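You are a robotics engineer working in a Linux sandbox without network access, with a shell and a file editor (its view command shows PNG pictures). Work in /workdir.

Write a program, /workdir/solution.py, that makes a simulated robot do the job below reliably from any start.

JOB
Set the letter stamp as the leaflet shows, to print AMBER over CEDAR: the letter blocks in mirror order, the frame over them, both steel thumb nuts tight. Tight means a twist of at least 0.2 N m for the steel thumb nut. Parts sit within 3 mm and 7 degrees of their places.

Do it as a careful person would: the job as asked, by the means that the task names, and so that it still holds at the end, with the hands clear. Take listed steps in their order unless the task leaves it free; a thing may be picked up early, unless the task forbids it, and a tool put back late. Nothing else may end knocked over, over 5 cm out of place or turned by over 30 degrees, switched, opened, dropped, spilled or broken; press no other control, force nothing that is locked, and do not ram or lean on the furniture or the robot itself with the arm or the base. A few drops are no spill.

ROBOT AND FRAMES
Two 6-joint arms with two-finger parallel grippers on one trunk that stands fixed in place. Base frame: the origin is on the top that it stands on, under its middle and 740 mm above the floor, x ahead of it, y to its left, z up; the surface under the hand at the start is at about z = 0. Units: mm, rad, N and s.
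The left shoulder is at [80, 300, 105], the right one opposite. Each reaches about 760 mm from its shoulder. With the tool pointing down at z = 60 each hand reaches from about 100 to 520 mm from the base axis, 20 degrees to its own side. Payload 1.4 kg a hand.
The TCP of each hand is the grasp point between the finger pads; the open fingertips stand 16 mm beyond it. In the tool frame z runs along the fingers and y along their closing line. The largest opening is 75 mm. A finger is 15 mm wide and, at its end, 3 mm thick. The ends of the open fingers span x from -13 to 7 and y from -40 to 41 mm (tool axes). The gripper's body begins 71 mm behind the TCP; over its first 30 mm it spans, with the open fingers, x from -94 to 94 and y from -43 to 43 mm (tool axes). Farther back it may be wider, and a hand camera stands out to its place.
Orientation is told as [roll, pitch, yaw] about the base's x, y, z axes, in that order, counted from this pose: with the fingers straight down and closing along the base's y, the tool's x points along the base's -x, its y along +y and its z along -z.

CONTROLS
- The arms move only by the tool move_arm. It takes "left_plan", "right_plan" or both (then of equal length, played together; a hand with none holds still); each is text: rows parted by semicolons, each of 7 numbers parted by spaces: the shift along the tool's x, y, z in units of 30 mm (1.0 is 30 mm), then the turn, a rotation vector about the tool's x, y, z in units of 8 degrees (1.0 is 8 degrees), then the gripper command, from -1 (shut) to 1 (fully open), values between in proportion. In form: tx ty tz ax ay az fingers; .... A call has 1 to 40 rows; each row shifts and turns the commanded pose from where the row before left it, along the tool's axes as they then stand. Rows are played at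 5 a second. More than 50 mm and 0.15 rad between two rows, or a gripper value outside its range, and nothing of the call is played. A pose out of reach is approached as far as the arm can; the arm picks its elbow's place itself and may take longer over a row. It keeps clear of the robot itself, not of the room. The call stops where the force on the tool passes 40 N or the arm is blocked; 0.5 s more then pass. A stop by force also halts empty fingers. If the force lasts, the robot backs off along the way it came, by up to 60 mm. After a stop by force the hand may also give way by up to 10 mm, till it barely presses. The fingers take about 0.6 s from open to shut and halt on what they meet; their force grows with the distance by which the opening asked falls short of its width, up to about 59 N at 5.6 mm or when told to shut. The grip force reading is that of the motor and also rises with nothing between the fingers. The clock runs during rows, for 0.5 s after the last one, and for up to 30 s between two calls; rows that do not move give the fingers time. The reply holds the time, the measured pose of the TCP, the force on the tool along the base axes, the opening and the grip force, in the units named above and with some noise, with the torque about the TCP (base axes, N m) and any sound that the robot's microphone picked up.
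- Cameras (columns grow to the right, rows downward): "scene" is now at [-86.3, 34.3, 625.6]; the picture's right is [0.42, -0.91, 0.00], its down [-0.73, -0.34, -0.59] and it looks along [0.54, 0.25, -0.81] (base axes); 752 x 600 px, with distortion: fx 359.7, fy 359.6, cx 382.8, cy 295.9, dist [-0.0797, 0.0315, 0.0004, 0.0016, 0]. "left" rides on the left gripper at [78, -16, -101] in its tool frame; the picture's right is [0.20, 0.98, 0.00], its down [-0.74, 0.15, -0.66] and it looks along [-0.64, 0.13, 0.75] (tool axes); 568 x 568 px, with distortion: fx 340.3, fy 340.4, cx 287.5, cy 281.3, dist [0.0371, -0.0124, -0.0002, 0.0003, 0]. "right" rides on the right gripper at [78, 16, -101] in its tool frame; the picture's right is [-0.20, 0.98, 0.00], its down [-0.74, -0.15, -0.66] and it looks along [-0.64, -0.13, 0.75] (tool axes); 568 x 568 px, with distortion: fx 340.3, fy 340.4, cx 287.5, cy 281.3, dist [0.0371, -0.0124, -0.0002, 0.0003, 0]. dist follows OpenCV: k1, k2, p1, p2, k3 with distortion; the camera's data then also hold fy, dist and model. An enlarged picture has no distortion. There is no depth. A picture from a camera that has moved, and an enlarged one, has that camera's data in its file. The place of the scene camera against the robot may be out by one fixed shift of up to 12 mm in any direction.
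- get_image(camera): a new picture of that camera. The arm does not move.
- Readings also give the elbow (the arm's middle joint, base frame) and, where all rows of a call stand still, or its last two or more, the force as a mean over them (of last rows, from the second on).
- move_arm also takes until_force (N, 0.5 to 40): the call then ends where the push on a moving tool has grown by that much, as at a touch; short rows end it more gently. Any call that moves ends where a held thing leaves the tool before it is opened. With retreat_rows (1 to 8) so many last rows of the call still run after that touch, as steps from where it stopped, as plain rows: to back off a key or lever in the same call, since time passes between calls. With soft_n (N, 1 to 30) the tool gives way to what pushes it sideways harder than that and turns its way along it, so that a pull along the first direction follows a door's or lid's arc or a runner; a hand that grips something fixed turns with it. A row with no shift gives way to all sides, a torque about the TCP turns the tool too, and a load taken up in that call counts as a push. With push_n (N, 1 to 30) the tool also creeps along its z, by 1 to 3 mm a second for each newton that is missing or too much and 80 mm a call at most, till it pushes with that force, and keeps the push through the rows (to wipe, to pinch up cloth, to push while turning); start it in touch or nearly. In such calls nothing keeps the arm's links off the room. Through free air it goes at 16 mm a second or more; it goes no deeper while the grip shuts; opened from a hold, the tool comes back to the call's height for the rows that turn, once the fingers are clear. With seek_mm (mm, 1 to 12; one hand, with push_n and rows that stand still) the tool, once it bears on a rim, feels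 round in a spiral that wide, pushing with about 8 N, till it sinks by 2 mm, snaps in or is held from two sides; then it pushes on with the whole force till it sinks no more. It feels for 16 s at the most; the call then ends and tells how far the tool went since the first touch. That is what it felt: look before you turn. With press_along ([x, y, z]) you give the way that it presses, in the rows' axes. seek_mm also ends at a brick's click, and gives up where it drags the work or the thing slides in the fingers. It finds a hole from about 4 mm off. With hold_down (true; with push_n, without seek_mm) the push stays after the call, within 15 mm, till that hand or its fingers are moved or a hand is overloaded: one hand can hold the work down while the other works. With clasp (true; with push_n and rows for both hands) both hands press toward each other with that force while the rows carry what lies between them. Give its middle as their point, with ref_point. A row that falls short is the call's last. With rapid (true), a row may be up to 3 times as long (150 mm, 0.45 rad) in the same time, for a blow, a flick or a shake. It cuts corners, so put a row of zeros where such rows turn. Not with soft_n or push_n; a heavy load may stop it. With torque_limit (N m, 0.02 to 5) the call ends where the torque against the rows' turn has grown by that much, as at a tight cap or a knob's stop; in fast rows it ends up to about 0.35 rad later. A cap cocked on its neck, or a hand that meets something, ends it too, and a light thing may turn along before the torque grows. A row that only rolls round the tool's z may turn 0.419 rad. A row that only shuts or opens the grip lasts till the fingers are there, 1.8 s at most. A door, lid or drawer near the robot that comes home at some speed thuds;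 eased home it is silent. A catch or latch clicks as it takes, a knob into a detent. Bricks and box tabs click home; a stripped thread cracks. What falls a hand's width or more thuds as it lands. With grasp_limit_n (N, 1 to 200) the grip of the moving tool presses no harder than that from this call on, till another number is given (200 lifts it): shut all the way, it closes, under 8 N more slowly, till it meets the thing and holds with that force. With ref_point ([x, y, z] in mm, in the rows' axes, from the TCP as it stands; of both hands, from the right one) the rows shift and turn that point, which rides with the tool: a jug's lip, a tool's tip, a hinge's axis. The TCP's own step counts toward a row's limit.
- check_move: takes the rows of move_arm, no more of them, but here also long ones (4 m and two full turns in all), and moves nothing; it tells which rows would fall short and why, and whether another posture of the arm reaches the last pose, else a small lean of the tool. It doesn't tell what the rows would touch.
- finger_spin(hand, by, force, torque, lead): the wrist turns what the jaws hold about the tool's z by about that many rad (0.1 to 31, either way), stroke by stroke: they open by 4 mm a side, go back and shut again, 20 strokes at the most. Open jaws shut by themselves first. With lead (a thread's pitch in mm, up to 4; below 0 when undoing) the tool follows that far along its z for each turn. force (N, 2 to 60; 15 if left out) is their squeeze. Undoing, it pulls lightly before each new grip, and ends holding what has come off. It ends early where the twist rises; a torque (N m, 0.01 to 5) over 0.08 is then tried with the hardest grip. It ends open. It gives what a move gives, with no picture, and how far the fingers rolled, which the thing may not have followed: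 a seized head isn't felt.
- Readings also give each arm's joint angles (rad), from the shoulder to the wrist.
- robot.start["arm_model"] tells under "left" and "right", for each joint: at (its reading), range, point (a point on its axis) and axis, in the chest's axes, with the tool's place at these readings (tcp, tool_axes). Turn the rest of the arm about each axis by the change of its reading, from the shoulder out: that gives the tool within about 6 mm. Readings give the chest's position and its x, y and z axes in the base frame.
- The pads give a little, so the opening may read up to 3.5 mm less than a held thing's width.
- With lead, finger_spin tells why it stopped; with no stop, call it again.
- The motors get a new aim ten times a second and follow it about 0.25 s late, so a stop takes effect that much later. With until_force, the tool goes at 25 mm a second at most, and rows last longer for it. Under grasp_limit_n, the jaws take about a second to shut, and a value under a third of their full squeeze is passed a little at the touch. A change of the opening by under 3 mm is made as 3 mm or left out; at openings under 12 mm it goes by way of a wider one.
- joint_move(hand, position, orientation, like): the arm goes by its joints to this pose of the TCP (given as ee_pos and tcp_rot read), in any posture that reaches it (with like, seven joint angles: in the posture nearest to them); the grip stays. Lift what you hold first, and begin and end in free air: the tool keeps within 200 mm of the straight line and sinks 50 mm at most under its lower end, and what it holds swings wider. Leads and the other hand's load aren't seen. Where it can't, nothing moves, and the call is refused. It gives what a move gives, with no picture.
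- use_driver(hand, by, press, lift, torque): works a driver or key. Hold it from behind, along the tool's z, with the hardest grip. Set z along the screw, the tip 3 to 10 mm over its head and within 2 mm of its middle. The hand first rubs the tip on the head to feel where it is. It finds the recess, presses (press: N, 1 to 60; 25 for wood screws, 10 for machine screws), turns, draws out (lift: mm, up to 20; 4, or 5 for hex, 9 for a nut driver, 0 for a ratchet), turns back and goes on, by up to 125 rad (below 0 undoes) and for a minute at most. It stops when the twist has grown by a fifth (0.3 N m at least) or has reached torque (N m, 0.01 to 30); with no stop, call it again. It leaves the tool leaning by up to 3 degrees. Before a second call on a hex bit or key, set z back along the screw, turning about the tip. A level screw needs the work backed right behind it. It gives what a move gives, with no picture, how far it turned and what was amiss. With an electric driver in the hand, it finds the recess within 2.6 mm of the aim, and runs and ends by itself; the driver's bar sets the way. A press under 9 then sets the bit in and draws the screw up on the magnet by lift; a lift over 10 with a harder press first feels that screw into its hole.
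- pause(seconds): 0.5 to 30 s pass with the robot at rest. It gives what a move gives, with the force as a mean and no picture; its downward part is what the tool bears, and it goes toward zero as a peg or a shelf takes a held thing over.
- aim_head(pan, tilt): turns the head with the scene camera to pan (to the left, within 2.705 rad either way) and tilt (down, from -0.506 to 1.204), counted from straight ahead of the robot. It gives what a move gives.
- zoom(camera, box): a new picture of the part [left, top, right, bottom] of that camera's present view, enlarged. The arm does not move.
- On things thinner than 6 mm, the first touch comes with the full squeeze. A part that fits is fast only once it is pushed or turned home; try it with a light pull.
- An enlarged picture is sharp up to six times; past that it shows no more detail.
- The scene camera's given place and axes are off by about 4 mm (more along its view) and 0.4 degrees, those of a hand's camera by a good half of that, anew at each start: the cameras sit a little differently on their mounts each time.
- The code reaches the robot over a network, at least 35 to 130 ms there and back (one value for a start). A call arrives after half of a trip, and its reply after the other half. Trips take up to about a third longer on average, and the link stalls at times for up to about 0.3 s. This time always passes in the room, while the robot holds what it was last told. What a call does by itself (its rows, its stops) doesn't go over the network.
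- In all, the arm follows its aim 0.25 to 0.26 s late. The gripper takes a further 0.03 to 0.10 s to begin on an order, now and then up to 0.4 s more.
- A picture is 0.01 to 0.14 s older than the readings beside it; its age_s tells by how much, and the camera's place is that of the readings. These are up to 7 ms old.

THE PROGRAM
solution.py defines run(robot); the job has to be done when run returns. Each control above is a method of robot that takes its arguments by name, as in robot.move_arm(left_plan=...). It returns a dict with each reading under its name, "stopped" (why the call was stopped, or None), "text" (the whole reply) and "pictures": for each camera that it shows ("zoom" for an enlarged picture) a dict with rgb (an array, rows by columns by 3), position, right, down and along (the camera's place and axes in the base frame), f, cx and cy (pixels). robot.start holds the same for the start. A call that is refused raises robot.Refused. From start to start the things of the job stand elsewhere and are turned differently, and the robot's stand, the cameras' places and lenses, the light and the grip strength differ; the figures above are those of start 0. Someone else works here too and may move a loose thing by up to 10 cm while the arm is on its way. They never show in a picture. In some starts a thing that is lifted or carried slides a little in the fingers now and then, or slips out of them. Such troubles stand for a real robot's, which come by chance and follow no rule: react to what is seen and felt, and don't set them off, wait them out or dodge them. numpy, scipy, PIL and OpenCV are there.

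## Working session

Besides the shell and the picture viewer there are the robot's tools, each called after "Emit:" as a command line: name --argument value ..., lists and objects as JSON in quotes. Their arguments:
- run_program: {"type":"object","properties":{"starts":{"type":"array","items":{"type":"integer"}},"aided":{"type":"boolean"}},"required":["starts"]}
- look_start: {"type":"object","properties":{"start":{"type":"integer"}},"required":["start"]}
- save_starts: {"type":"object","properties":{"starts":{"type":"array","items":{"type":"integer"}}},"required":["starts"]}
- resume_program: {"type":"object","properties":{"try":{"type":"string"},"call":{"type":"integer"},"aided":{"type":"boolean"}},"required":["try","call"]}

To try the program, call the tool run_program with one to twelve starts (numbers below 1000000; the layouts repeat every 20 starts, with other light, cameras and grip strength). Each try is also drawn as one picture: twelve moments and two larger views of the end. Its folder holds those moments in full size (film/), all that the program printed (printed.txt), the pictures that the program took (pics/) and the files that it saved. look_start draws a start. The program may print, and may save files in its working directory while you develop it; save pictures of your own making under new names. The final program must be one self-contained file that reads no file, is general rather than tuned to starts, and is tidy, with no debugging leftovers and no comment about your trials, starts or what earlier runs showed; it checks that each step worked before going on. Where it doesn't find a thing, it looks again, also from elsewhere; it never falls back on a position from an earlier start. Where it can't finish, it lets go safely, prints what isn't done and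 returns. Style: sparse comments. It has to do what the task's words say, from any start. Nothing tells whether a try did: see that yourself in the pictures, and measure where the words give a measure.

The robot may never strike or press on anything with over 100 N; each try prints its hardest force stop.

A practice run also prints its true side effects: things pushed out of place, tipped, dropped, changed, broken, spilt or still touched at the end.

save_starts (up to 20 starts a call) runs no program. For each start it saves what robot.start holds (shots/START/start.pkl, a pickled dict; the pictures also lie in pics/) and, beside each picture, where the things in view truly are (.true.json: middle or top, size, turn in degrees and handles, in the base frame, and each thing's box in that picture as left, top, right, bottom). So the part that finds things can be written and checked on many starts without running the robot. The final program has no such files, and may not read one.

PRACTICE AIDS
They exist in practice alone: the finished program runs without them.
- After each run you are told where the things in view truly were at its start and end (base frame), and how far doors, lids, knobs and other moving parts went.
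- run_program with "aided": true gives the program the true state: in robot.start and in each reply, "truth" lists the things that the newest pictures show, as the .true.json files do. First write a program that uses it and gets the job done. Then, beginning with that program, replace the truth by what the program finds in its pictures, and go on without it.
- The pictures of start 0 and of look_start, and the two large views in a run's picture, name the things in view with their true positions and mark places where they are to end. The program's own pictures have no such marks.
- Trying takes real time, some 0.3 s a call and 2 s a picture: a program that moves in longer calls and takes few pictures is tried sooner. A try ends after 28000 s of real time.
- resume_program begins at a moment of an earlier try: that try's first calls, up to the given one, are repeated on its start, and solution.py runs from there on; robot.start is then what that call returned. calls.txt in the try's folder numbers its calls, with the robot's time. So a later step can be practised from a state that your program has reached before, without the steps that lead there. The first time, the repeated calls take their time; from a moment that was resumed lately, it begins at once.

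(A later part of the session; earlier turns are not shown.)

```bash
cd /workdir && cat src/e_world.py
```

```text
# ---------------------------------------------------------------- the things on the table

class Landmark:
    """The tray or the holder: it lies flat, and the parts on it tell the cameras where they are."""

    def __init__(self, belief, name, shape, half, colour):
        self.belief, self.name, self.shape, self.half, self.colour = belief, name, shape, half, colour
        self.block, self.known = belief.add([0, 0, 0]), False

    @property
    def T(self):
        x, y, yaw = self.belief.x[self.block]
        return flat(x, y, 0, yaw)

    def put(self, T, spread=10.):
        self.belief.loosen(self.block, [spread, spread, rad(.3 * spread)], 0.)
        self.belief.x[self.block] = T[0, 3], T[1, 3], yaw_of(T)

    def corners(self, height, margin=0.):
        x, y = np.add(self.half, margin)
        return apply(self.T, box_corners((-x, -y, 0), (x, y, height)))

    def outside(self, point):
        """How far a point lies beyond its outline."""
        return max(abs(apply(inv(self.T), point)[:2]) - self.half)


def label(name):
    return 'letter ' + name if name in LETTERS else name


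def kind(name):
    return 'letter' if name in LETTERS else name.split()[-1]


class Part:
    """A letter block, the frame or a nut. It goes with its base: a landmark or a hand."""

    def __init__(self, name, T, base, seat=None, eye=None):
        self.name, self.shape, self.seat = name, SHAPES[name], seat
        self.label = label(name)
        self.base, self.local = base, inv(base.T) @ T
        self.home, self.gripped, self.eye = None, None, eye

    @property
    def T(self):
        return self.base.T @ self.local

    def put(self, T, base=None):
        self.base = base or self.base
        self.local = inv(self.base.T) @ T

    def square(self):
        """The pads have centred the part between them and turned it to their faces."""
        R = self.local[:3, :3]
        if kind(self.name) == 'nut':
            face = np.cross(R[:, 2], np.cross((0, 1, 0), R[:, 2]))
        else:
            face = R[:, np.argmax(abs(R[1]))]
        self.local = pose(self.local[:3, 3] * (1, 0, 1), turn(np.cross(face, (0, np.sign(face[1]), 0))) @ R)

    def slid(self):
        d = gap(self.local, self.gripped)
        return norm(d[:3]) + 10 * norm(d[3:])


def best_fit(name, view, starts, covariance, others, prior=None):
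    """The best fit of one part by itself, from some poses."""
    scale = view.f[0] / view.local(starts[0][:3, 3])[2]
    reach, spacing = (1.3, 1.6) if name in LETTERS else (3., 2.5)
    return max((fit_edges(SHAPES[name], T, [view], covariance, reach, others, prior, max(5., spacing * scale))
                for T in starts), key=lambda fit: fit.support * min(1., fit.count / 15))


def distinct(found):
    """Of some scores and poses, the best at each place, best first."""
    best = []
    for score, T in sorted(found, key=lambda one: -one[0]):
        if all(norm(T[:3, 3] - U[:3, 3]) > 10 for _, U in best):
            best.append((score, T))
    return best


class World:
    def __init__(self, robot):
        self.robot, self.belief = robot, Belief()
        self.head = Head(robot, self.belief)
        self.hands = [Hand(robot, self.belief, side) for side in ('left', 'right')]
        self.tray = Landmark(self.belief, 'tray', TRAY, TRAY_HALF, 'wood')
        self.holder = Landmark(self.belief, 'holder', HOLDER, HOLDER_HALF, 'brass')
        self.parts, self.oriented = [], False
        self.clutter, self.leaflet = {}, None
        self.spares, self.upset, self.awkward = {}, False, []

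    def loose(self, name):
        return [p for p in self.parts if p.name == name and p.seat is None]

    def seated(self, seat):
        return next((p for p in self.parts if p.seat == seat), None)

    def held(self):
        return next((p for p in self.parts if p.base in self.hands), None)

    def fallen(self):
        return [p for p in self.parts if p.name in FALLEN]

    def wanted(self):
        """The names of the parts to keep track of: the spare letters too, once something has fallen."""
        return [name for name, _ in SEATS] + list(self.spares) * self.upset

    def missing(self):
        names = collections.Counter(self.wanted()) - collections.Counter(p.name for p in self.parts)
        fallen = collections.Counter(kind(p.name) for p in self.fallen())
        return collections.Counter(map(kind, names.elements())) - fallen

    def strays(self):
        """The spare letters that a fall has put out of their places."""
        gaps = {p.name: gap(p.T, self.tray.T @ self.spares[p.name]) for p in self.parts if p.name in self.spares}
        return [name for name in self.spares if self.upset
                and (name not in gaps or norm(gaps[name][:2]) > 30 or abs(gaps[name][5]) > .4)]

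    def nearest(self, point):
        return min((self.tray, self.holder), key=lambda mark: mark.outside(point))

    def ground(self, point):
        return RIM if self.holder.outside(point) < 0 else TRAY_FLOOR if self.tray.outside(point) < 0 else 0.

    def around(self, *things):
        """All that may hide some things."""
        return Shape.joined([(t.shape, t.T) for t in self.parts + [self.holder] if t not in things])

    def obstacles(self, but):
        fixed = [(RAIL_BARS, self.tray.T @ pose((*RAILS_AT, 0))), (STUDS, self.holder.T), (TABLE, np.eye(4))]
        return Shape.joined(fixed + [(t.shape, t.T) for t in self.parts + [self.holder, self.tray] if t is not but])

    # following what is known

    def sight(self, eye, view, mark, without=None):
        """Lays a landmark and its parts on a picture, and learns from that where the camera and the landmark are."""
        members = [p for p in self.parts if p.base is mark and p is not without and p.name not in FALLEN]
        shape = Shape.joined([(mark.shape, np.eye(4))] + [(p.shape, p.local) for p in members])
        L, others = mark.T, self.around(mark, *members)
        carry = np.eye(6)
        carry[:3, 3:] = np.cross(np.eye(3), L[:3, 3] - eye.T[:3, 3]).T
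        C = np.zeros((6, len(self.belief.x)))
        C[:, eye.block] = -carry @ eye.basis()
        C[[0, 1, 5], mark.block] = np.eye(3)

        def covariance():
            return C @ self.belief.P @ C.T + doubt([.1] * 3 + [rad(.05)] * 3)

        def search():
            lean = 1.5 * max(spread[3:5])
            for tilt in ((0, 0), (lean, 0), (-lean, 0), (0, lean), (0, -lean))[:5 if lean > rad(1.5) else 1]:
                poses = variants(nudged(L, np.r_[0, 0, 0, tilt, 0]), steps(2 * spread[5], rad(3)),
                                 steps(1.5 * spread[2], norm(view.local(L[:3, 3])) / 25))
                yield from search_edges(shape, poses, view, 12 + 3 * max(spread[:2]), others, mark.colour)

        def fitted(U, slack):
            S = covariance() + doubt(slack)
            fit = fit_edges(shape, U, [view], S, 4.5, others, L)
            for _ in range(4 if fit.support < .9 else 0):
                again = fit_edges(shape, fit.T, [view], S, 6, others, L)
                if again.support < fit.support + .01:
                    break
                fit = again
            fit.pull = (fit.information + np.linalg.inv(S)) @ gap(fit.T, L)
            return fit

        def moved():
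            return np.linalg.solve(fit.information + np.linalg.inv(covariance()), fit.pull)

        spread, fit = np.sqrt(np.diag(covariance())), None
        eye.place(view)
        if max(spread[:3]) < 2.5:
            fit, free = fitted(L, [0] * 6), fitted(L, [3] * 3 + [.012] * 3)
            fit = free if free.support > fit.support + .015 else fit
        if not fit or fit.support < .76 or fit.count < 25:
            bar = max(.7, fit.support + .08) if fit else .7
            for U in search():
                other = fitted(U, (3, 3, 2, .005, .005, .02))
                if other.count > 25 and other.support > bar and shape.match(view, other.T, mark.colour, others) > .62:
                    fit, bar = other, other.support
                if bar > .85:
                    break
        if not fit or fit.count < (12 if fit.support > .9 else 25):
            return None
        if mark is self.holder and fit.support < .9:
            # The row of pockets also fits fairly well one pocket off.
            other = max((fitted(fit.T @ pose((x, 0, 0)), (15, 15, 8, .015, .015, .02)) for x in (-PITCH, PITCH)),
                        key=lambda other: other.support)
            fit = other if other.support > fit.support + .05 and other.count > .7 * fit.count else fit
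        if fit.support < (.55 if shape.match(view, fit.T, mark.colour, others) > .9 else .66):
            return None
        surprise = gap(fit.T, L)
        if surprise @ np.linalg.solve(covariance(), moved()) > 25:
            self.belief.loosen(mark.block, abs(surprise[[0, 1, 5]]) * (norm(surprise[:2]) > 4) + (.3, .3, .002))
            if eye in self.hands:
                self.belief.loosen(eye.play, np.minimum(abs(surprise), [3] * 3 + [.015] * 3))
        self.belief.learn(C, covariance(), moved(), fit.information)
        eye.place(view)
        if fit.support < .85:
            self.adjust(members, view)
        return fit

    def adjust(self, parts, view):
        """Parts have some play where they stand: lays each on the picture by itself."""
        for part in parts:
            covariance = doubt((.6, .6, .02, 1e-4, 1e-4, 1e-4 if part.name == 'nut' else .01))
            fit = best_fit(part.name, view, [part.T], covariance, self.around(part))
            if fit.count > 25 and fit.support > .85:
                part.put(fit.T)

    def in_hand(self, part, view, standing=False):
        """Measures how a held part sits between the fingers. It may have slid along the pads, or been pushed
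        aside by them where it still stands."""
        name, tool, others = part.name, part.base.T, self.around(part)
        step = 1.5 if name in LETTERS else 3.
        if name in FALLEN:
            starts = [shifted(part.T, x * tool[:3, 0]) for x in steps(3, step)]
            fit = best_fit(name, view, starts, doubt((1.5, .2, 1, .004, .1, .004), tool), others)
        elif standing:
            covariance = doubt((1, 1, .15, .003, .003, 1e-4 if name == 'nut' else .01), part.T)
            fit = best_fit(name, view, [shifted(part.T, x * tool[:3, 0]) for x in steps(3, step)], covariance, others)
        else:
            fit = best_fit(name, view, [part.T], doubt((.4, .15, .4, .004, .012, .004), tool), others)
        if fit.support < .82 and not standing:
            pads = pose((0, 0, TIP - 5))
            starts = [tool @ pads @ pose((x, 0, z), turn((0, angle, 0))) @ inv(pads) @ part.local for x, z, angle in
                      itertools.product(steps(7, step), (0,) if name in LETTERS else steps(4, 4), steps(.2, .1))]
            other = best_fit(name, view, starts, doubt((1.5, .2, 1.5, .004, .04, .004), tool), others)
            for _ in range(3):
                other = best_fit(name, view, [other.T], doubt((3, .2, 3, .004, .1, .004), tool), others, part.T)
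            if other.support > fit.support + .1:
                fit = other
        if fit.support < .55:
            raise Trouble('the %s is not seen in the hand' % part.label)
        part.put(fit.T)
        return fit

    def check_seat(self, seat, view):
        """Looks whether its part sits in a seat of the holder, and notes what it finds.
        The frame and the nuts may still be some way up their studs."""
        name, T = SEATS[seat][0], self.holder.T @ SEATS[seat][1]
        self.parts = [p for p in self.parts if p.seat != seat]
        rises, spread, bar = {'nut': ((0, 2.5, 5, 7.5), (.2, .2, 2, .01, .01, 1e-4), .6),
                              'frame': ((0, 3, 6), (.5, .5, 1.5, .01, .01, .005), .7)
                              }.get(name, ((0,), (.4, .4, 1, .01, .01, .02), .85))
        shape = SHAPES[name]
        fit = best_fit(name, view, [shifted(T, z * UP) for z in rises], doubt(spread, T), self.around())
        rise = np.clip(gap(fit.T, T)[2], 0, rises[-1])
        T = shifted(T, rise * UP * (rise > 2.5 or name == 'nut'))
        if name in LETTERS and shape.likeness(view, fit.T) > .5:
            bar = .7
        if fit.support > bar and fit.count > 12 and abs(apply(fit.T, shape.edges) - apply(T, shape.edges)).max() < 3:
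            self.parts.append(Part(name, T, self.holder, seat))
        return fit

    # finding things

    def rests(self, name, T, eye):
        """The poses in which a part looks as at T and has something under it."""
        ray = eye - apply(T, (0, 0, SHAPES[name].top))
        on_holder = (RIM, *{'frame': (STUD_TOP,), 'nut': (NUT_SEAT,)}.get(name, (NUT_SEAT, RIM - POCKET_DEPTH)))
        for z in (0., TRAY_FLOOR, RAILS, *on_holder):
            U = shifted(T, ray * (z - T[2, 3]) / ray[2])
            if self.holder.outside(U[:3, 3]) < 0:
                levels = on_holder
            elif name == 'frame' and max(abs(apply(inv(self.tray.T), U[:3, 3])[:2] - RAILS_AT) - (45, 35)) < 0:
                levels = (RAILS,)
            else:
                levels = (TRAY_FLOOR,) if self.tray.outside(U[:3, 3]) < 0 else (0.,)
            if z in levels:
                yield U

    def identify(self, guesses, view, part=None):
        """The name and pose that fit best among some guesses for one part, if any fits well."""
        best, others = (0., None), self.around(part)
        for rank, (name, T) in enumerate(guesses):
            covariance = doubt((2, 2, .05, 1e-4, 1e-4, 1e-4 if name == 'nut' else .1))
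            level = flat(*T[:3, 3], yaw_of(T))
            fit = best_fit(name, view, list(self.rests(name, level, view.T[:3, 3])) or [level], covariance, others)
            fit = best_fit(name, view, [fit.T], covariance, others)
            for _ in range(3 if name == 'frame' and fit.support < .85 else 0):
                aslant = best_fit(name, view, [T, fit.T], doubt((3, 3, 4, .08, .05, .04), T), others)
                fit = aslant if aslant.support > fit.support + .05 else fit
            likeness, front = 1., 0.
            if name in LETTERS:
                likeness, front = SHAPES[name].likeness(view, fit.T), SHAPES[name].front(view, fit.T, others)
            if name == 'nut':
                upended = [shifted(fit.T, z * UP) @ pose(R=turn((math.pi, 0, 0))) for z in (5.6, MIDDLE['nut'])]
                likeness = dark_end('fallen nut', view, shifted(fit.T, MIDDLE['nut'] * UP))
                likeness *= best_fit('fallen nut', view, upended, covariance, others).support < fit.support
            expected = part is not None and name == part.name and norm(gap(fit.T, part.T)[3:]) < .5
            if expected and fit.support > .86:
                likeness = max(likeness, .75)
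            if fit.support > .74 and fit.count > (50 if name == 'frame' else 20) and likeness > .55:
                score = likeness + fit.support + .1 * expected + .15 * front
                best = max(best, (score, (name, fit.T)), key=lambda b: b[0])
            elif fit.support < .55 and name in LETTERS and rank == 0:
< truncated lines 303-331 >
... over it; a nut on a stud is not loose."""
        if kind(name) == 'nut' and STUDS.distance(apply(inv(self.holder.T), T[None, :3, 3]) * (1, 1, 0)) < 6:
            return True
        for part in self.parts:
            d, near = apply(inv(part.T), T[:3, 3]), within + 7 * ('nut' in (name, part.name))
            if part.name == 'frame' != name:
                if name not in LETTERS and d[2] < 0 and max(abs(d[:2]) - FRAME_HALF) < 0:
                    return True
            elif norm(gap(part.T, T)[:2]) < near and (name != 'frame' or part.name == name):
                return True
        return False

    def tumbled(self, name, view, middle, half, part=None):
        """Scores and poses of fallen parts, any way up, within half mm of a point. They lie on the ground,
        or else on the line of sight along which the part given was seen before."""
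        shape, eye, others, props = FALLEN[name], view.T[:3, 3], self.around(part), self.obstacles(part)
        colour = 'cream' if kind(name) == 'letter' else 'steel'
        near, beside = (view.centred(middle, half + 20, 1.5) for _ in range(2))
        for other in self.parts:
            if other is not part and other.name != 'frame':
                near.cover(apply(other.T, other.shape.edges.reshape(-1, 3) * .8 + (0, 0, 2)), 0)
        beside.free &= near.free
        beside.cover(self.holder.corners(RIM), 0)
        leaning, level = doubt((2, 2, .5, .2, .2, .2)), doubt((2, 2, 1, .01, .01, .2))
        if part:
            sight = (middle - part.eye) / norm(middle - part.eye)
            leaning[:3, :3] = 1.2 ** 2 * np.eye(3) + 15 ** 2 * np.outer(sight, sight)

        def placed(T, grounded):
            ray = (T[:3, 3] - eye) / norm(T[:3, 3] - eye)
            if grounded:
                return shifted(T, ray * (self.ground(T[:3, 3]) - apply(T, shape.edges)[..., 2].min()) / ray[2])
            weight = np.linalg.solve(leaning[:3, :3], ray)
            return shifted(T, ray * (weight @ (middle - T[:3, 3])) / (weight @ ray))

        def propped(T):
            P = apply(T, np.r_[shape.spots[:, :3], shape.edges[:, 0]])
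            return self.holder.outside(T[:3, 3]) < 0 or props.distance(P[P[:, 2] > self.ground(T[:3, 3]) + 4.5]) < 4

        def fitted(T, covariance):
            anchor = middle if part and covariance is leaning else T[:3, 3]
            fit = best_fit(name, view, [T], covariance, others, pose(anchor, T[:3, :3]))
            if fit.support > .55:
                fit = best_fit(name, view, [fit.T], covariance, others, pose(anchor, fit.T[:3, :3]))
            match = shape.match(view, fit.T, colour, others)
            free = near.shows(near.project(apply(fit.T, shape.spots[:, :3]))).mean()
            contrast = max(shape.stands_out(near, fit.T), shape.stands_out(beside, fit.T))
            score = (fit.support + .5 * contrast + .25 * (match + dark_end(name, view, fit.T)) + .2 * free
                     + .002 * min(fit.count, 70) + (.1 if covariance is level else 0 if propped(fit.T) else -.3) - .75)
            return score * (fit.count > (22 if part else 35) and match > .45), fit.T

        found, tried, poses = [], [], [pose(middle, R) for R in ATTITUDES[name]]
        for picture in (near, beside)[:2 if beside.free.mean() < near.free.mean() - .03 else 1]:
            for T in search_edges(shape, poses, picture, half, None, colour, 2, 250, 1 if part else 4):
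                T = placed(T, not part)
                if (sum(norm(T[:3, 3] - p) < 8 for p in tried) < (25 if part else 7) and self.in_the_open(T[:3, 3])
                        and (part or not self.taken(name, T, 9))):
                    tried.append(T[:3, 3])
                    found.append(fitted(T, leaning))
        for score, T in distinct(found)[:3]:
            if score > .5:
                found += [fitted(placed(pose(T[:3, 3], R), True), level) for R in RESTING[name]]
            if score > .5 and kind(name) == 'nut':
                found += [fitted(placed(pose(T[:3, 3], R), not part), leaning) for R in ATTITUDES[name]]
        return [(score, T) for score, T in distinct(found) if score > (.92 if part else 1.)]

    def gather_fallen(self, views):
        """Looks for what is still missing in any pose, in some pictures of places."""
        for name in (name for name in FALLEN if kind(name) in self.missing()):
            found = [(score - .05 * self.failures(T) - max(0., self.nearest(T[:3, 3]).outside(T[:3, 3]) - 80) / 800,
                      T, view.T[:3, 3])
                     for view, middle in views for score, T in self.tumbled(name, view, middle, 95)]
            for score, T, eye in sorted(found, key=lambda one: -one[0]):
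                if score > .95 and kind(name) in self.missing() and not self.taken(name, T, 12):
                    self.parts.append(Part(name, T, self.nearest(T[:3, 3]), eye=eye))
                    self.upset = True

    def failures(self, T):
        """How often a hand came for a part at T in vain."""
        return sum(norm((p - T[:3, 3])[:2]) < 15 for p in self.awkward)

    def find(self, part, view):
        """Measures a loose part anew from close by, and reads it again if it is a letter."""
        name, top = part.name, apply(part.T, (0, 0, part.shape.top))
        guesses = [(name, part.T)]
        if name in FALLEN:
            starts = search_edges(part.shape, [part.T], view, 8, self.around(part), keep=2) + [part.T]
            starts = [pose(T[:3, 3], part.T[:3, :3]) for T in starts]
            fit = best_fit(name, view, starts, doubt((2, 2, .5, .005, .005, .03)), self.around(part), part.T)
            found = (name, fit.T if fit.support > .6 else part.T) if fit.support > .4 else None
        else:
            for place in letter_guesses(view, top, 6, 2.)[:1] if name in LETTERS else ():
                guesses = place + guesses + [(name, pose(place[0][1][:3, 3], part.T[:3, :3]))]
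            if name == 'nut':
                guesses += [(name, T) for T in outline_guesses(NUT, view, top, 8, (0,), 1)]
            found = self.identify(guesses, view, part) or self.identify([(name, part.T)], view, part)
        if not found or found[0] != name:
            raise Trouble('the %s is not where it was' % part.label)
        part.put(found[1])

    def patch(self, view, mark):
        """The likeliest pose of a landmark, by its colour alone."""
        cell, half, level = 4., mark.half, mark.shape.top / 2
        X, Y = np.meshgrid(np.arange(-40, 680, cell), np.arange(-520, 520, cell))
        uv = view.project(np.stack([X, Y, X * 0 + level], -1))
        seen = np.where(view.shows(uv), view.sample(view.colour(mark.colour), uv), -1).astype(np.float32)
        reach = np.arange(-(half[0] + 50) // cell, (half[0] + 50) // cell + 1) * cell
        A, B = np.meshgrid(reach, reach)
        best, anchor = (-1., None), (int(np.argmin(abs(reach))),) * 2
        for yaw in np.radians(np.arange(-180, 0, 3)):
            out = np.maximum(abs(A * math.cos(yaw) + B * math.sin(yaw)) - half[0],
                             abs(B * math.cos(yaw) - A * math.sin(yaw)) - half[1])
            inside, edge, outside = out < 0, (out < 0) & (out > -14), (out > 4) & (out < 18)
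            kernel = inside / inside.sum() + edge / edge.sum() - outside / outside.sum()
            score = cv2.filter2D(seen, -1, kernel, anchor=anchor, borderType=cv2.BORDER_REPLICATE)
            i = np.unravel_index(score.argmax(), score.shape)
            best = max(best, (score[i], flat(X[i], Y[i], 0, yaw)), key=lambda b: b[0])
        return best[1]

    def locate(self, mark, wide):
        """Finds a landmark with the scene camera, near where it was or else anywhere; gives an enlarged picture."""
        before, anywhere = mark.T, self.patch(wide, mark)
        if mark.known and abs(gap(anywhere, before)[5]) > math.pi / 2:
            anywhere = anywhere @ flat(0, 0, 0, math.pi)
        guesses = ((before, 5), (anywhere, 10), (before, 35)) if mark.known else ((anywhere, 10), (anywhere, 30))
        for T, spread in guesses:
            mark.put(T, spread)
            view = self.head.zoom(mark.corners(30), 2.5 * spread)
            if self.sight(self.head, view, mark):
                self.oriented &= mark is self.tray or norm(gap(mark.T, before)[:2]) < 5
                mark.known = True
                return view
        mark.put(before)
        raise Trouble('the %s is not in sight' % mark.name)

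    def orient(self, view):
        """Turns the holder's axes so that its red strip is in front, if the picture shows a long side well."""
        T = self.holder.T
        eye = apply(inv(T), view.T[:3, 3])
        side = math.copysign(1, eye[1])
        P = np.array([(x, side * 36.1, z) for x in np.linspace(-25, 25, 11) for z in (11.5, 13, 14.5)])
        P = P[HOLDER.visible(P, view, T, Shape.joined([(p.shape, p.T) for p in self.parts + [self.tray]]))]
        facing = (abs(eye[1]) - 36) / norm(eye)
        if len(P) > 12 and facing > .1:
            uv = view.project(apply(T, P))
            red, brass = ((view.sample(view.colour(name), uv) > 0).mean() for name in ('red', 'brass'))
            self.oriented = red > .5 or (brass > .8 and facing > .25)
            if self.oriented and (side > 0) == (red > .5):
                self.belief.x[self.holder.block.start + 2] += math.pi

    def check_seats(self, view):
        """Letters that were seen in their pockets stay there once the frame is on."""
        for seat in range(10 if all(map(self.seated, range(11))) else 0, len(SEATS)):
            self.check_seat(seat, view)

    def tiles(self):
        """Places to look at: the tray and the holder first, then the table round them."""
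        first = list(apply(self.tray.T, [(-80, 0, 20), (80, 0, 20)])) + [apply(self.holder.T, (0, 0, 20))]
        rest = [np.array([x, y, 20.]) for x in range(130, 600, 150) for y in range(-375, 400, 150)]
        return first + sorted(rest, key=lambda p: min(self.tray.outside(p), self.holder.outside(p)))

    def survey(self, pan, tilt):
        """Finds everything anew with the scene camera."""
        wide = self.head.aim(pan, tilt)
        self.parts = [p for p in self.parts if p.seat is not None or p is self.held()]
        self.locate(self.tray, wide)
        if self.leaflet is None:
            self.leaflet = self.tray.T @ pose((0, 100, 0))
        view = self.locate(self.holder, wide)
        if not self.oriented:
            self.orient(view)
        self.check_seats(view)
        views = []
        for i, middle in enumerate(self.tiles()):
            if (i < 2 or self.missing() and (i < 3 or not self.fallen())) and wide.shows(wide.project(middle), 30):
                views.append((self.head.zoom(middle[None], 120), middle))
                self.gather(*views[-1], 95)
            if i > 1 and views:
                self.gather_fallen(views)
                views = []
        if not self.spares:
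            self.spares = {p.name: p.local for p in self.parts
                           if p.base is self.tray and p.name in LETTERS and p.name not in self.wanted()}
        self.map_clutter(self.head.place(wide))

    def map_clutter(self, view):
        """Takes every outline outside the job's things for the top of something low, and of something tall.
        For each height it maps how far a place is from these things."""
        for mark in (self.tray, self.holder):
            view.cover(mark.corners(45, 4), 3)
        for part in self.parts:
            view.cover(apply(part.T, part.shape.edges.reshape(-1, 3)), 6)
        tone = cv2.GaussianBlur(view.tone, (0, 0), .8)
        slopes = [cv2.Sobel(tone, cv2.CV_32F, *o, scale=1 / 8) for o in ((1, 0), (0, 1))]
        steep = np.linalg.norm(np.concatenate(slopes, 2), axis=2)
        v, u = np.nonzero((steep > .06) & (view.free > 0))
        for z in (LOW, TALL):
            P = view.on_level(np.c_[u, v], z)
            local, filled = apply(inv(self.tray.T), P), np.zeros((MAP_SIZE, MAP_SIZE), np.uint8)
            filled[map_cells(P[(local[:, 1] < 0) | (abs(local[:, 0]) > 165)])] = 1
            filled = cv2.morphologyEx(filled, cv2.MORPH_CLOSE, cv2.getStructuringElement(cv2.MORPH_ELLIPSE, (5, 5)))
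            _, labels, stats, _ = cv2.connectedComponentsWithStats(filled)
            filled &= stats[labels, cv2.CC_STAT_AREA] > 5
            outside, inside = (cv2.distanceTransform(a, cv2.DIST_L2, 5) for a in (1 - filled, filled))
            self.clutter[z] = (outside - inside) * MAP_CELL

    def off_clutter(self, P):
        """How far the points P stay from the clutter, beside or above it; below 0 they are in it."""
        return min(np.maximum(beside[map_cells(P)], P[:, 2] - z + 8).min() for z, beside in self.clutter.items())

    def before_leaflet(self, P):
        """How far points lie in front of the leaflet, which leans back behind the tray."""
        P = apply(inv(self.leaflet), P)
        return .2 * P[..., 2] - P[..., 1]

    def before_robot(self, P):
        """How far points lie from the robot's trunk and the feet of its arms."""
        posts = ((-15, 0, 40), *((*hand.chain.point[0, :2], 60) for hand in self.hands))
        return np.min([np.hypot(P[..., 0] - x, P[..., 1] - y) - r for x, y, r in posts], 0)

    def in_the_open(self, point):
        return self.before_leaflet(point) > 12 and self.before_robot(point) > 45

    def clearance(self, T, obstacles=None):
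        """Roughly how far the gripper's bulk stays from the table's things, the leaflet and the robot.
        It has to stay above the things of the job, unless these are given as obstacles."""
        P = apply(T, GRIPPER if obstacles is None else UNDERSIDE)
        room = min(P[:, 2].min() - 48 if obstacles is None else 4 * obstacles.distance(P) - 32,
                   self.before_leaflet(P).min(), self.before_robot(P).min())
        if room < -15:
            return -math.inf
        apart = self.off_clutter(P)
        return min(room, apart, 2.5 * apart - 7.5 if obstacles is None else 4 * apart - 40)


def map_cells(P):
    return tuple(np.clip(np.rint(P[:, :2] / MAP_CELL) + MAP_SIZE // 2, 0, MAP_SIZE - 1).astype(int).T)


LOW, TALL, MAP_CELL, MAP_SIZE = 32., 104., 4., 400
FINGER = np.concatenate([np.linspace((x0, y0, TIP), (x1, y1, -14), 8)
                         for x0, x1 in ((-5.7, -26.5), (.8, -9), (7.3, 7.9)) for y0, y1 in ((0, 0), (2.5, 6.8))])
GRIPPER = np.array([(x, s * y, z) for s in (-1, 1) for x, y, z in
                    ((-100, 0, -52), (-100, 48, -58), (-45, 48, -58), (12, 48, -58), (-60, 25, -45), (55, 30, -85),
                     (96, 38, -80), (96, 0, -80), (100, 38, -125), (-90, 45, -160), (5, 45, -160))], float)
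UNDERSIDE = np.concatenate([GRIPPER] + [np.linspace(a, b, 6) * (1, s, 1) for s in (-1, 1) for a, b in (
    ((-100, 0, -52), (-100, 48, -58)), ((96, 0, -80), (96, 38, -80)), ((-100, 48, -58), (12, 48, -58)),
    ((-70, 0, -56), (-70, 48, -56)), ((70, 0, -85), (70, 35, -85)), ((-27, 16, -14), (-60, 25, -45)))])
```

```bash
cd /workdir && cat src/f_plan.py src/c_parts.py
```

```text
# ---------------------------------------------------------------- grips and routes

CLEAR = 52.
LEANS = (0, -7, 7, -14, 14, -21, 21)


class Grip:
    """A way to hold a part: the tool's pose in the part's axes, with the fingertips at a height."""

    def __init__(self, width, height, yaw, lean, offset=.8, depth=0.):
        self.width, self.opening, self.lean, self.cost = width, min(75., width + 12), lean, (lean / 12) ** 2
        self.T = hand_down(0, 0, height, rad(yaw)) @ pose(R=turn((0, rad(lean), 0))) @ pose((offset, 0, depth - TIP))


def letter_grips(yaws=(0, 90, 180, 270), neighbours=()):
    """The fingers have to pass the letter's neighbours on the sides given."""
    profile = np.concatenate([np.linspace((7.3, 0, TIP), (7.9, 0, -14), 30),
                              np.linspace((-5.7, 0, TIP), (-26.5, 0, -14), 30)])
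    grips = []
    for yaw, lean, offset in itertools.product(yaws, LEANS, (1.2, 3.5, -.5) if neighbours else (1.2,)):
        grip = Grip(13 if yaw % 180 else 15, LETTER_TOP - 10.3 + abs(lean) / 14, yaw, lean, offset)
        grip.cost += abs(offset - 1.2) / 8
        P = apply(grip.T, profile)
        for side in neighbours:
            reach = (side * P[P[:, 2] < LETTER_TOP - 3.3, 0]).max()
            grip.cost += 2 * max(0., reach - (PITCH - 7.3)) ** 2 + 2 * (side * grip.T[0, 0] > 0)
        grips.append(grip)
    return grips


def frame_grips(room):
    """The fingertips reach below the frame as far as there is room under it."""
    return [Grip(2 * FRAME_HALF[1], 6.5 * abs(math.sin(rad(lean))) - min(4.5, room - .8), yaw, lean)
            for yaw in (0, 180) for lean in range(-24, 25, 4)]


def fallen_grips(name):
    """Grips from all round, each with the tilt from which the part still drops onto its foot."""
    for lean, depth in itertools.product(range(-180, 180, 5), (5.5, 3.5, 1.5)):
        steep = abs(lean) <= 70
        if kind(name) == 'nut':
            ways = [(25.4, 0., yaw, 24) for yaw in range(0, 360, 20)]
        else:
            ways = ([(15, 3.5 + depth / 4, yaw, 18) if steep else (20, -5., yaw, 18) for yaw in (0, 180)]
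                    + [(13, 2. * steep, yaw, 28) for yaw in (90, 270)])
        for width, height, yaw, tilt in ways:
            grip = Grip(width, height, yaw, lean, 0., depth)
            grip.cost = (5.5 - depth) / (1 if kind(name) == 'nut' else 3)
            yield grip, tilt


NUT_GRIPS = [Grip(25.4, NUT_BOSS + 1.5, yaw, lean) for yaw in range(0, 360, 30) for lean in LEANS]


class Leg:
    """One carry: which hand takes the part how, and where to."""

    def __init__(self, cost=math.inf, hand=None, grip=None, goal=None, last=True):
        self.cost, self.hand, self.grip, self.goal, self.last = cost, hand, grip, goal, last


class Planner:
    def __init__(self, world):
        self.world, self.setbacks = world, []

    def strain(self, hand, T, rise=26., obstacles=None):
        """The cost of working at T: high near the joints' limits, near other things and where it went wrong before."""
        if hand.chain.solve(T)[1] < -.1:
            return math.inf
        M = hand.command(T)
        margin = min(hand.chain.solve(shifted(M, z * UP))[1] for z in (-3, rise))
        if margin < .045:
            return math.inf
        again = sum(math.exp(-norm(gap(U, T) / (25, 25, 99, .2, .2, .2)) ** 2) for U in self.setbacks)
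        room = self.world.clearance(T, obstacles)
        return (max(0., .2 - margin) / .08) ** 2 + (max(0., 20 - room) / 7) ** 2 + 3 * again

    @staticmethod
    def crowding(T, grip, others):
        """The cost of the fingers' coming near other parts as they close at T."""
        P = np.concatenate([(FINGER + (0, width / 2, 0)) * (1, side, 1)
                            for width in (grip.width, grip.opening) for side in (-1, 1)])
        return 3 * max(0., 2.5 - others.distance(apply(T, P))) ** 2

    def leg(self, part, start, goals, grips, busy, limit=math.inf):
        best, others = Leg(limit), self.world.around(part)
        for hand, grip in itertools.product(self.world.hands, sorted(grips, key=lambda g: g.cost)):
            cost = grip.cost + 3. * (busy not in (None, hand))
            cost += self.strain(hand, start @ grip.T) if cost < best.cost else 0
            cost += self.crowding(start @ grip.T, grip, others) if cost < best.cost else 0
            for goal in goals:
                total = cost + .3 * norm(gap(goal, start)[3:])
                total += self.strain(hand, goal @ grip.T) if total < best.cost else 0
                if total < best.cost:
                    best = Leg(total, hand, grip, goal)
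        return best

    def route(self, part, goals, grips, any_grips, busy):
        """The next leg towards one of the goals; it may be to a stop where the part is gripped anew."""
        best = self.leg(part, part.T, goals, grips, busy)
        for angle in (-90, 90, -120, 120, -60, 60, -150, 150) if best.cost > 10 and part.name in LETTERS else ():
            stop = part.T @ flat(0, 0, 0, rad(angle))
            first = self.leg(part, part.T, [stop], any_grips, busy, best.cost - 9)
            if first.hand:
                second = self.leg(part, stop, goals, grips, first.hand, best.cost - 9 - first.cost)
                if second.hand:
                    best = Leg(first.cost + 9 + second.cost, first.hand, first.grip, stop, False)
        return best

    def free_places(self, part, obstacles):
        """Level places with nothing near, best first, and what speaks against each."""
        world, places = self.world, []
        for x, y in itertools.product(range(130, 500, 30), range(-300, 301, 30)):
            p = np.array([x, y, world.ground((x, y, 0))])
            ring = p + [(r * math.cos(a), r * math.sin(a), 4) for r in (0, 14, 28) for a in np.arange(12) * math.pi / 6]
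            if (p[2] < RIM and obstacles.distance(ring) > 3 and world.before_leaflet(p) > 50
                    and world.off_clutter(p[None]) > 45):
                places.append(((max(0., world.nearest(p).outside(p)) / 40) ** 2 + norm(p - part.T[:3, 3]) / 150, p))
        return sorted(places, key=lambda place: place[0])[:30]

    def pick_ups(self, part, obstacles, busy):
        """For each hand the best ways to pick up a fallen part and let it go upright, or else on its side:
        their cost, the grip, the hand's lean as it lets go, and the quarter turns that are then left."""
        best = {}
        for grip, tilt in fallen_grips(part.name):
            T = part.T @ grip.T
            if T[2, 2] > -.78 or T[2, 0] < -.37:
                continue
            crowding = self.crowding(T, grip, obstacles) + grip.cost + 12 * (1 + T[2, 2]) + 20 * min(0., T[2, 0]) ** 2
            for hand in self.world.hands:
                strain = None
                for left, lean in itertools.product((0, -1, 1), (0, -14, 14, -28, -38, -44)):
                    askew = abs(wrap(grip.lean - 90 * left - lean, 360)) / (20 if left else tilt)
                    cost = crowding + 4 * askew ** 2 + (lean / 30) ** 2 + 3. * (busy is not hand) + 25 * abs(left)
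                    if askew <= 1 and cost < best.get((hand, left, lean), (60,))[0]:
                        strain = self.strain(hand, T, 22, obstacles) if strain is None else strain
                        if cost + strain < best.get((hand, left, lean), (60,))[0]:
                            best[hand, left, lean] = cost + strain, hand, grip, lean, left
        return sorted(best.values(), key=lambda way: way[0])

    def righting(self, part, busy):
        """The leg that stands a fallen part up in a free place, or lays it where that can be done next."""
        best, obstacles = Leg(), self.world.obstacles(part)
        places = self.free_places(part, obstacles)
        for first, hand, grip, lean, left in self.pick_ups(part, obstacles, busy)[:8]:
            for (second, place), yaw in itertools.product(places, np.radians(range(0, 360, 30))):
                goal = hand_down(*place, yaw) @ pose(R=turn((0, rad(lean), 0)) @ grip.T[:3, :3].T)
                goal[2, 3] += place[2] - apply(goal, part.shape.edges)[..., 2].min()
                cost = first + second
                cost += self.strain(hand, goal @ grip.T, 22, obstacles) if cost < best.cost else 0
                cost += self.crowding(goal @ grip.T, grip, obstacles) if cost < best.cost else 0
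                if left and cost < best.cost:
                    again = pose(place) @ Grip(0, 6, deg(yaw) + 180 * (left > 0), 30).T
                    cost += min(self.strain(other, again, 22, obstacles) for other in self.world.hands)
                if cost < best.cost:
                    best = Leg(cost, hand, grip, goal, not left)
        return best

    def stroke(self, nut, busy):
        """The hand that can turn a nut best, and the yaws between which it can."""
        for limit in (4, 8, 16):
            ways = []
            for hand in self.world.hands:
                run = []
                for yaw in hand.polar(nut)[0] + np.radians(np.arange(-105, 106, 5)):
                    easy = self.strain(hand, flat(*nut[:3, 3], yaw) @ NUT_GRIPS[0].T, 14) < limit
                    run = run + [yaw] if easy else []
                    if run and yaw - run[0] > .9:
                        ways.append((min(yaw - run[0], 3.) + .5 * (hand is busy), hand, yaw, max(run[0], yaw - 3.3)))
            if ways:
                return max(ways, key=lambda way: way[0])[1:]
        raise Trouble('no hand has room to turn the nut')


# ---------------------------------------------------------------- the parts (origins: middle of the underside)

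ROWS = (('AMBER', 17.03), ('CEDAR', -17.03))
PITCH, RIM, POCKET_DEPTH, STUD_X, STUD_TOP = 15.63, 21., 9., 64., 40.
HOLDER_HALF, TRAY_HALF, TRAY_FLOOR = (82., 36.), (159.7, 88.75), 6.2
RAILS, RAILS_AT = 18.2, (-60., 47.)
LETTER_TOP, GLYPH_TOP = 24.1, 26.4
FRAME_TOP, FRAME_HALF = 5.5, (78.05, 29.65)
NUT_RADIUS, BOSS_RADIUS, NUT_BOSS, NUT_TOP, NUT_LEAD, NUT_SEAT = 12.2, 7.3, 4., 15.2, 6.5, 27.2
MIDDLE = {'letter': 13., 'nut': 9.6}
TIP = 14.8


# Outlines of the raised letters as they print, in tenths of a millimetre.
GLYPHS = {
    'A': '-13,62 -52,-62 -30,-62 -20,-30 20,-30 30,-62 52,-62 13,62 | 0,40 14,-10 -14,-10',
    'B': '-52,62 -52,-62 14,-62 39,-54 52,-30 47,-10 28,3 42,15 45,36 33,57 8,62'
         '| -26,42 10,42 20,35 20,21 8,13 -26,13 | -26,-7 14,-7 27,-17 27,-34 12,-42 -26,-42',
    'C': '3,62 -21,57 -40,43 -52,12 -50,-22 -37,-47 -18,-59 6,-62 30,-56 44,-44 52,-28 33,-19 21,-37 3,-42 '
         '-16,-35 -28,-13 -28,14 -17,35 2,42 21,37 31,23 50,28 41,48 25,59',
    'D': '-52,62 -52,-62 0,-62 28,-54 46,-34 52,0 46,34 28,54 0,62'
         '| -27,42 -2,42 18,33 28,12 28,-12 18,-33 -2,-42 -27,-42',
    'E': '48,62 -52,62 -52,-62 52,-62 52,-42 -25,-42 -25,-9 43,-9 43,11 -25,11 -25,42 48,42',
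    'K': '-52,62 -52,-62 -29,-62 -29,-17 -15,-5 26,-62 52,-62 2,9 48,62 23,62 -29,6 -29,62',
    'L': '-52,62 -52,-62 52,-62 52,-42 -23,-42 -23,62',
    'M': '-52,62 -52,-62 -33,-62 -33,38 -7,-62 7,-62 33,38 33,-62 52,-62 52,62 24,62 0,-27 -24,62',
    'P': '-52,62 -52,-62 -25,-62 -25,-18 12,-18 36,-12 50,7 51,33 37,55 10,62 | -25,42 8,42 22,35 25,22 21,9 8,2 -25,2',
    'R': '-52,62 -52,-62 -28,-62 -28,-15 -1,-15 26,-62 52,-62 22,-10 40,2 47,25 42,47 27,59 5,62'
         '| -28,42 6,42 19,37 23,24 19,11 6,5 -28,5',
    'T': '52,62 -52,62 -52,42 -13,42 -13,-62 13,-62 13,42 52,42',
}


class Letter(Shape):
    """A letter block: a foot, a narrower body and on it the black letter in mirror image."""

    FACE = np.array([(x, y, LETTER_TOP) for x in np.arange(-6, 6.1, .6) for y in np.arange(-6.9, 7, .6)])

    def __init__(self, outlines):
        half = [(9.9, .35), (9.95, 8.4), (7.4, 8.5), (7.4, LETTER_TOP - .2)]
        profile = half + [(-y, z) for y, z in half[::-1]]
        edges = [((-6.45, y, z), (6.45, y, z)) for y, z in profile]
        for x in (-6.45, 6.45):
            edges += loop([(x, y, z) for y, z in profile])
        boxes = [((-6.45, -9.9, .35), (6.45, 9.9, 8.4)), ((-6.45, -7.4, .35), (6.45, 7.4, LETTER_TOP - .2))]
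        spots = grid((-6.5, 6.5), (0,), 12, -1) + grid((0,), (-10, 10), 4, -1) + grid((0,), (0,), GLYPH_TOP, -1)
        super().__init__(edges, boxes, spots=spots)
        self.top = GLYPH_TOP
        self.rough = Shape(edges, boxes + [((-5.2, -6.2, 9), (5.2, 6.2, GLYPH_TOP))], spots=spots)
        rings = [np.array([p.split(',') for p in ring.split()], int) * (-1, 1) for ring in outlines.split('|')]
        self.mask = cv2.fillPoly(np.zeros((160, 160), np.uint8), [(ring + 80).astype(np.int32) for ring in rings], 1)
        self.core = cv2.erode(self.mask, np.ones((5, 5), np.uint8))
        self.walls = np.concatenate([loop(ring / 10) for ring in rings])

    def inked(self, P, eye, mask=None):
        """Whether the lines of sight through the points P cross the raised letter."""
        slope = (eye - P)[:, :2] / np.maximum(eye[2] - P[:, 2:], 1e-3)
        levels = np.linspace(LETTER_TOP, GLYPH_TOP, 5) - P[:, 2:]
        cells = np.clip(np.rint((P[:, None, :2] + slope[:, None] * levels[..., None]) * 10) + 80, 0, 159).astype(int)
        return (self.mask if mask is None else mask)[cells[..., 1], cells[..., 0]].any(1)

    def hides(self, P, eye):
        return super().hides(P, eye) | self.inked(P, eye, self.core)

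    def outline(self, eye):
        along = self.walls[:, 1] - self.walls[:, 0]
        facing = ((eye[:2] - self.walls[:, 0]) * along[:, ::-1] * (-1, 1)).sum(1) > 0
        z = np.where(facing, LETTER_TOP, GLYPH_TOP)[:, None, None] * np.ones((2, 1))
        return np.concatenate([self.edges, np.concatenate([self.walls, z], 2)])

    def likeness(self, view, T):
        """How well the top looks like this letter, up to 1."""
        P = self.FACE[view.shows(view.project(apply(T, self.FACE)), 4)]
        if len(P) < 100:
            return 0.
        uv = view.project(apply(T, P))
        if (view.sample(view.colour('brass'), uv) > 0).mean() > .5:
            return 0.
        grey = view.sample(view.grey, uv)
        light = np.clip(grey - np.percentile(grey, 20), 0, .45)
        return float(-standard(light) @ standard(self.inked(P, apply(inv(T), view.T[:3, 3])) * 1.))

    def front(self, view, T, others):
        """From -1 to 1: how plainly the red name of the letter shows on its back or, as it should, on its front."""
        P = np.array([(x, y, z) for x in np.linspace(-4, 4, 9) for y in (-7.5, 7.5) for z in np.linspace(12, 21, 7)])
        P = P[self.rough.visible(P, view, T, others)]
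        red = view.sample(view.colour('red'), view.project(apply(T, P))) > 0
        return float(np.clip(-np.sign(P[red, 1]).sum() / 6, -1, 1))


def standard(values):
    values = values - values.mean()
    return values / (norm(values) + 1e-6)


def letter_guesses(view, middle, half, scale=1.5):
    """Where letters may stand round a point at the level of their tops, each with its likeliest names and poses."""
    plan, n = view.plan(middle, half + 12, scale), int(12 * scale)
    X, Y = np.meshgrid(np.arange(-n, n + 1) / scale, np.arange(n, -n - 1, -1) / scale)
    kinds, scores, grey = [], [], plan.grey - plan.grey.mean()
    for yaw in np.radians(np.arange(0, 360, 15)):
        U = flat(*middle[:2], middle[2] - GLYPH_TOP, yaw)
        P, eye = np.stack([X, Y, 0 * X + GLYPH_TOP], -1).reshape(-1, 3) @ U[:3, :3], apply(inv(U), view.T[:3, 3])
        body = Shape(boxes=[((-6.2, -7.2, LETTER_TOP - 5), (6.2, 7.2, LETTER_TOP))]).hides(2 * P - eye, eye)
        area = body.reshape(X.shape).astype(np.float32)
        mean, square, free = (cv2.filter2D(a, -1, area / area.sum()) for a in (grey, grey ** 2, np.float32(plan.free)))
        weight = (free > .9) / np.sqrt((abs(square - mean ** 2) + .1 ** 2) * area.sum())
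        for name, letter in LETTERS.items():
            kernel = area.copy()
            kernel[area > 0] = -standard(letter.inked(P[body], eye) * 1.)
            kinds.append((name, yaw))
            scores.append((cv2.filter2D(grey, -1, kernel) * weight).astype(np.float16))
    scores = np.array(scores)
    best, places = scores.max(0).astype(np.float32), []
    while best.max() > .5 and len(places) < 30:
        v, u = np.unravel_index(best.argmax(), best.shape)
        cv2.circle(best, (int(u), int(v)), int(11 * scale), 0., -1)
        v, u = max(0, v - 2), max(0, u - 2)
        near, guesses = scores[:, v:v + 5, u:u + 5], {}
        for k in np.argsort(-near.max((1, 2)))[:12]:
            dv, du = np.unravel_index(near[k].argmax(), near[k].shape)
            x, y, z = plan.on_level((u + du, v + dv), middle[2])[0]
            guesses.setdefault((kinds[k][0], round(kinds[k][1] / 1.6 + .4)), flat(x, y, z - GLYPH_TOP, kinds[k][1]))
        places.append([(name, T) for (name, _), T in guesses.items()][:4])
    return places


def outline_guesses(shape, view, middle, half, yaws, count):
    """The likeliest poses of a part with a flat top round a point at the level of that top."""
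    lid = Shape(shape.edges[(shape.edges[..., 2] == shape.top).all(1)])
    plan = view.plan(middle, half + abs(lid.edges).max(), 1.5)
    poses = variants(pose(middle - shape.top * UP), yaws)
    found = search_edges(lid, poses, plan, half, slack=2, keep=count, each=count)
    return [flat(*T[:3, 3], yaw_of(T)) for T in found]


def holder_shape():
    edges = rectangle(0, 0, 82, 36, RIM) + rectangle(0, 0, 82, 36, 5) + uprights(82, 36, 5, RIM)
    for _, y in ROWS:
        for i in range(5):
            edges += rectangle((i - 2) * PITCH, y, 7, 10.5, RIM)
    for x in (-STUD_X, STUD_X):
        edges += circle(x, 0, 3, STUD_TOP, 8)
    spots = (grid(np.linspace(-77, 77, 10), (-32, 32), RIM, 1) + grid((-77, -47, 47, 77), (-18, 0, 18), RIM, 1)
             + grid(np.linspace(-77, 77, 6), (-43, 43), RIM, -1) + grid((-89, 89), np.linspace(-30, 30, 6), RIM, -1))
    return Shape(edges, [((-82, -36, 5), (82, 36, RIM))], [(x, 0, 3, RIM, STUD_TOP) for x in (-STUD_X, STUD_X)], spots)


def frame_shape():
    (x, y), z = FRAME_HALF, FRAME_TOP
    edges = rectangle(0, 0, x, y, z) + rectangle(0, 0, x, y, 0)
    for s in (-1, 1):
        edges += rectangle(0, s * 17.05, 38.7, 8.2, z) + circle(s * STUD_X, 0, 3.3, z, 10)
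    boxes = [((-x, -y, 0), (-38.7, y, z)), ((38.7, -y, 0), (x, y, z)), ((-x, -8.85, 0), (x, 8.85, z)),
             ((-x, -y, 0), (x, -25.25, z)), ((-x, 25.25, 0), (x, y, z))]
    spots = grid((-72, -48, 48, 72), (-22, 22), z, -1) + grid((-45, -15, 15, 45), (0,), z, -1)
    return Shape(edges, boxes, spots=spots)


def nut_shape():
    edges = circle(0, 0, NUT_RADIUS, NUT_TOP, 16) + circle(0, 0, 3, NUT_TOP, 8)
    boxes = [((-a, -b, NUT_BOSS), (a, b, NUT_TOP)) for a, b in ((8.4, 8.4), (11, 4.5), (4.5, 11))]
    return Shape(edges, boxes, [(0, 0, NUT_RADIUS, NUT_BOSS, NUT_TOP)], grid((-6, 6), (-6, 6), NUT_TOP, -1))


def fallen_letter_shape():
    """Any letter block in any pose, with its origin in its middle."""
    spots = [(x, y, z, 1) for z in (11, 16, 21) for x, y in itertools.product((-6.5, 6.5), (-5, 0, 5))]
    spots += [(x, y, z, 1) for z in (10, 22) for x, y in itertools.product((-4.5, 0, 4.5), (-7.5, 7.5))]
    spots += grid((-6.5, 6.5), (-7, 0, 7), 4, 1) + grid((-4, 0, 4), (-10, 10), 4, 1)
    spots += grid((-4, 0, 4), (-7, -2, 2, 7), .3, 1) + grid((-4, -1.5, 1.5, 4), (-5, 0, 5), GLYPH_TOP + .1, -1)
    letter = LETTERS['A'].rough
    return Shape.joined([(Shape(letter.edges, letter.boxes, spots=spots), pose((0, 0, -MIDDLE['letter'])))])


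def fallen_nut_shape():
    """A nut in any pose, with its origin in the middle of its head."""
    half = (NUT_TOP - NUT_BOSS) / 2
    posts = [(0, 0, NUT_RADIUS, -half, half), (0, 0, BOSS_RADIUS, -half - NUT_BOSS, -half)]
    edges, boxes, frames = [], [], []
    for _, _, r, z0, z1 in posts:
        edges += circle(0, 0, r, z0) + circle(0, 0, r, z1)
        boxes += [((-.97 * r, -.2 * r, z0), (.97 * r, .2 * r, z1))] * 8
        frames += [flat(0, 0, 0, a) for a in np.arange(8) * math.pi / 8]
    edges += circle(0, 0, 3, half, 8) + circle(0, 0, 3, -half - NUT_BOSS, 8)
    rings = ((5, half), (9.5, half), (NUT_RADIUS, 0), (9.5, -half), (5, -half - NUT_BOSS))
    return Shape(edges, boxes, posts, [(*p, 1) for r, z in rings for p, _ in circle(0, 0, r, z, 12)], frames)


def dark_end(name, view, T):
    """How well the dark in a picture agrees with the bore of a fallen nut or the top of a fallen letter, up to 1."""
    eye = apply(inv(T), view.T[:3, 3])
    if name == 'fallen nut':
        z = (NUT_TOP if eye[2] > 0 else 0) - MIDDLE['nut']
        rings = np.array([circle(0, 0, r, z, 8) for r in (1.2, 5)])[:, :, 0]
        inner, outer = np.median(view.sample(view.grey, view.project(apply(T, rings))), axis=1)
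        return float(np.clip((outer - inner) / .35, 0, 1)) if abs(eye[2]) > .3 * norm(eye) else .8
    P = FALLEN[name].spots[FALLEN[name].visible(FALLEN[name].spots[:, :3], view, T, None)]
    uv = view.project(apply(T, P[:, :3]))
    red = view.sample(view.tone[..., 0], uv)
    dark = red < red.max(initial=0) - .85
    top = dark[P[:, 3] < 0]
    return max(0., 1 - 5 * dark[P[:, 3] > 0].sum() / (len(P) + 1)) * (min(1., 4 * top.mean()) if len(top) > 9 else 1.)


def attitudes(step, spins):
    """Turns that point a part's axis every way, step rad apart."""
    return [turn(heading * UP) @ turn((0, tilt, 0)) @ turn((spin - heading) * UP)
            for tilt in np.linspace(0, math.pi, round(math.pi / step) + 1)
            for heading in np.linspace(0, 2 * math.pi, max(1, round(2 * math.pi * math.sin(tilt) / step)), False)
            for spin in spins]


def lying(*ways):
    """Turns that tip a part onto a face and then turn it through a span about the upright, both in degrees."""
    return [turn(rad(yaw) * UP) @ turn(np.radians(tip)) for tip, span in ways for yaw in range(0, span, 30)]


def tray_shape():
    x, y = TRAY_HALF
    spots = grid(np.linspace(-140, 140, 8), (-70, -33, 14, 70), TRAY_FLOOR, 1)
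    for out, z, sign in ((-2.5, 11, 1), (2.5, 0, -1), (8, 0, -1)):
        spots += grid(np.linspace(-150, 150, 9), (-y - out, y + out), z, sign)
        spots += grid((-x - out, x + out), np.linspace(-80, 80, 9), z, sign)
    boxes = [((-x, -y, 1.4), (5 - x, y, 11)), ((x - 5, -y, 1.4), (x, y, 11)), ((-x, -y, 1.4), (x, 5 - y, 11)),
             ((-x, y - 5, 1.4), (x, y, 11)), ((-x, -y, 1.4), (x, y, TRAY_FLOOR))]
    return Shape(rectangle(0, 0, x, y, 11) + rectangle(0, 0, x, y, 1.4), boxes, spots=spots)


def finger_shape(opening):
    """The outlines of the open fingers as their own camera sees them."""
    back = np.array([(7.3, 2.2, TIP - 1), (7.9, 6.8, -14), (8.85, 16.6, -40)])
    pad = np.array([(7, 0, TIP), (-5.7, 0, TIP), (-34.2, 0, -25)])
    lines = [(line + (0, opening / 2, 0)) * (1, s, 1) for line in (back, pad) for s in (-1, 1)]
    return Shape([edge for line in lines for edge in zip(line, line[1:])])


def finger_hulls(opening):
    sections = [[(x, y + opening / 2, z) for x in xs for y in (0, thick)] for xs, thick, z in
                (((-5.7, 7.3), 2.5, TIP), ((-26.5, 7.9), 6.8, -14), ((-56, 11), 25, -55))]
    hulls = [np.array(a + b) * (1, s, 1) for a, b in zip(sections, sections[1:]) for s in (-1, 1)]
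    return hulls + [box_corners((-70, -62, -95), (18, 62, -56))]


LETTERS = {name: Letter(outlines) for name, outlines in GLYPHS.items()}
HOLDER, FRAME, NUT, TRAY = holder_shape(), frame_shape(), nut_shape(), tray_shape()
RAIL_BARS = Shape(boxes=[((x - 5, -35, 0), (x + 5, 31, RAILS)) for x in (-55, 55)])
STUDS = Shape(boxes=[((x - 4, -4, 0), (x + 4, 4, STUD_TOP)) for x in (-STUD_X, STUD_X)])
TABLE = Shape(boxes=[((-999, -999, -99), (999, 999, 0))])
FALLEN = {'fallen letter': fallen_letter_shape(), 'fallen nut': fallen_nut_shape()}
SHAPES = dict(LETTERS, frame=FRAME, nut=NUT, **FALLEN)
ATTITUDES = {'fallen letter': attitudes(rad(25), np.radians(range(0, 180, 30))), 'fallen nut': attitudes(rad(20), (0,))}
RESTING = {'fallen letter': lying(((0, 0, 0), 180), ((180, 0, 0), 180), ((0, 90, 0), 360), ((99, 0, 0), 360)),
           'fallen nut': lying(((0, 0, 0), 1), ((180, 0, 0), 1), ((0, 90, 0), 360))}
SEATS = [(name, flat((i - 2) * PITCH, y, RIM - POCKET_DEPTH, 0))
         for word, y in ROWS for i, name in enumerate(word[::-1])]
SEATS += [('frame', flat(0, 0, RIM + .4, 0))] + [('nut', flat(x, 0, NUT_SEAT, 0)) for x in (-STUD_X, STUD_X)]
```

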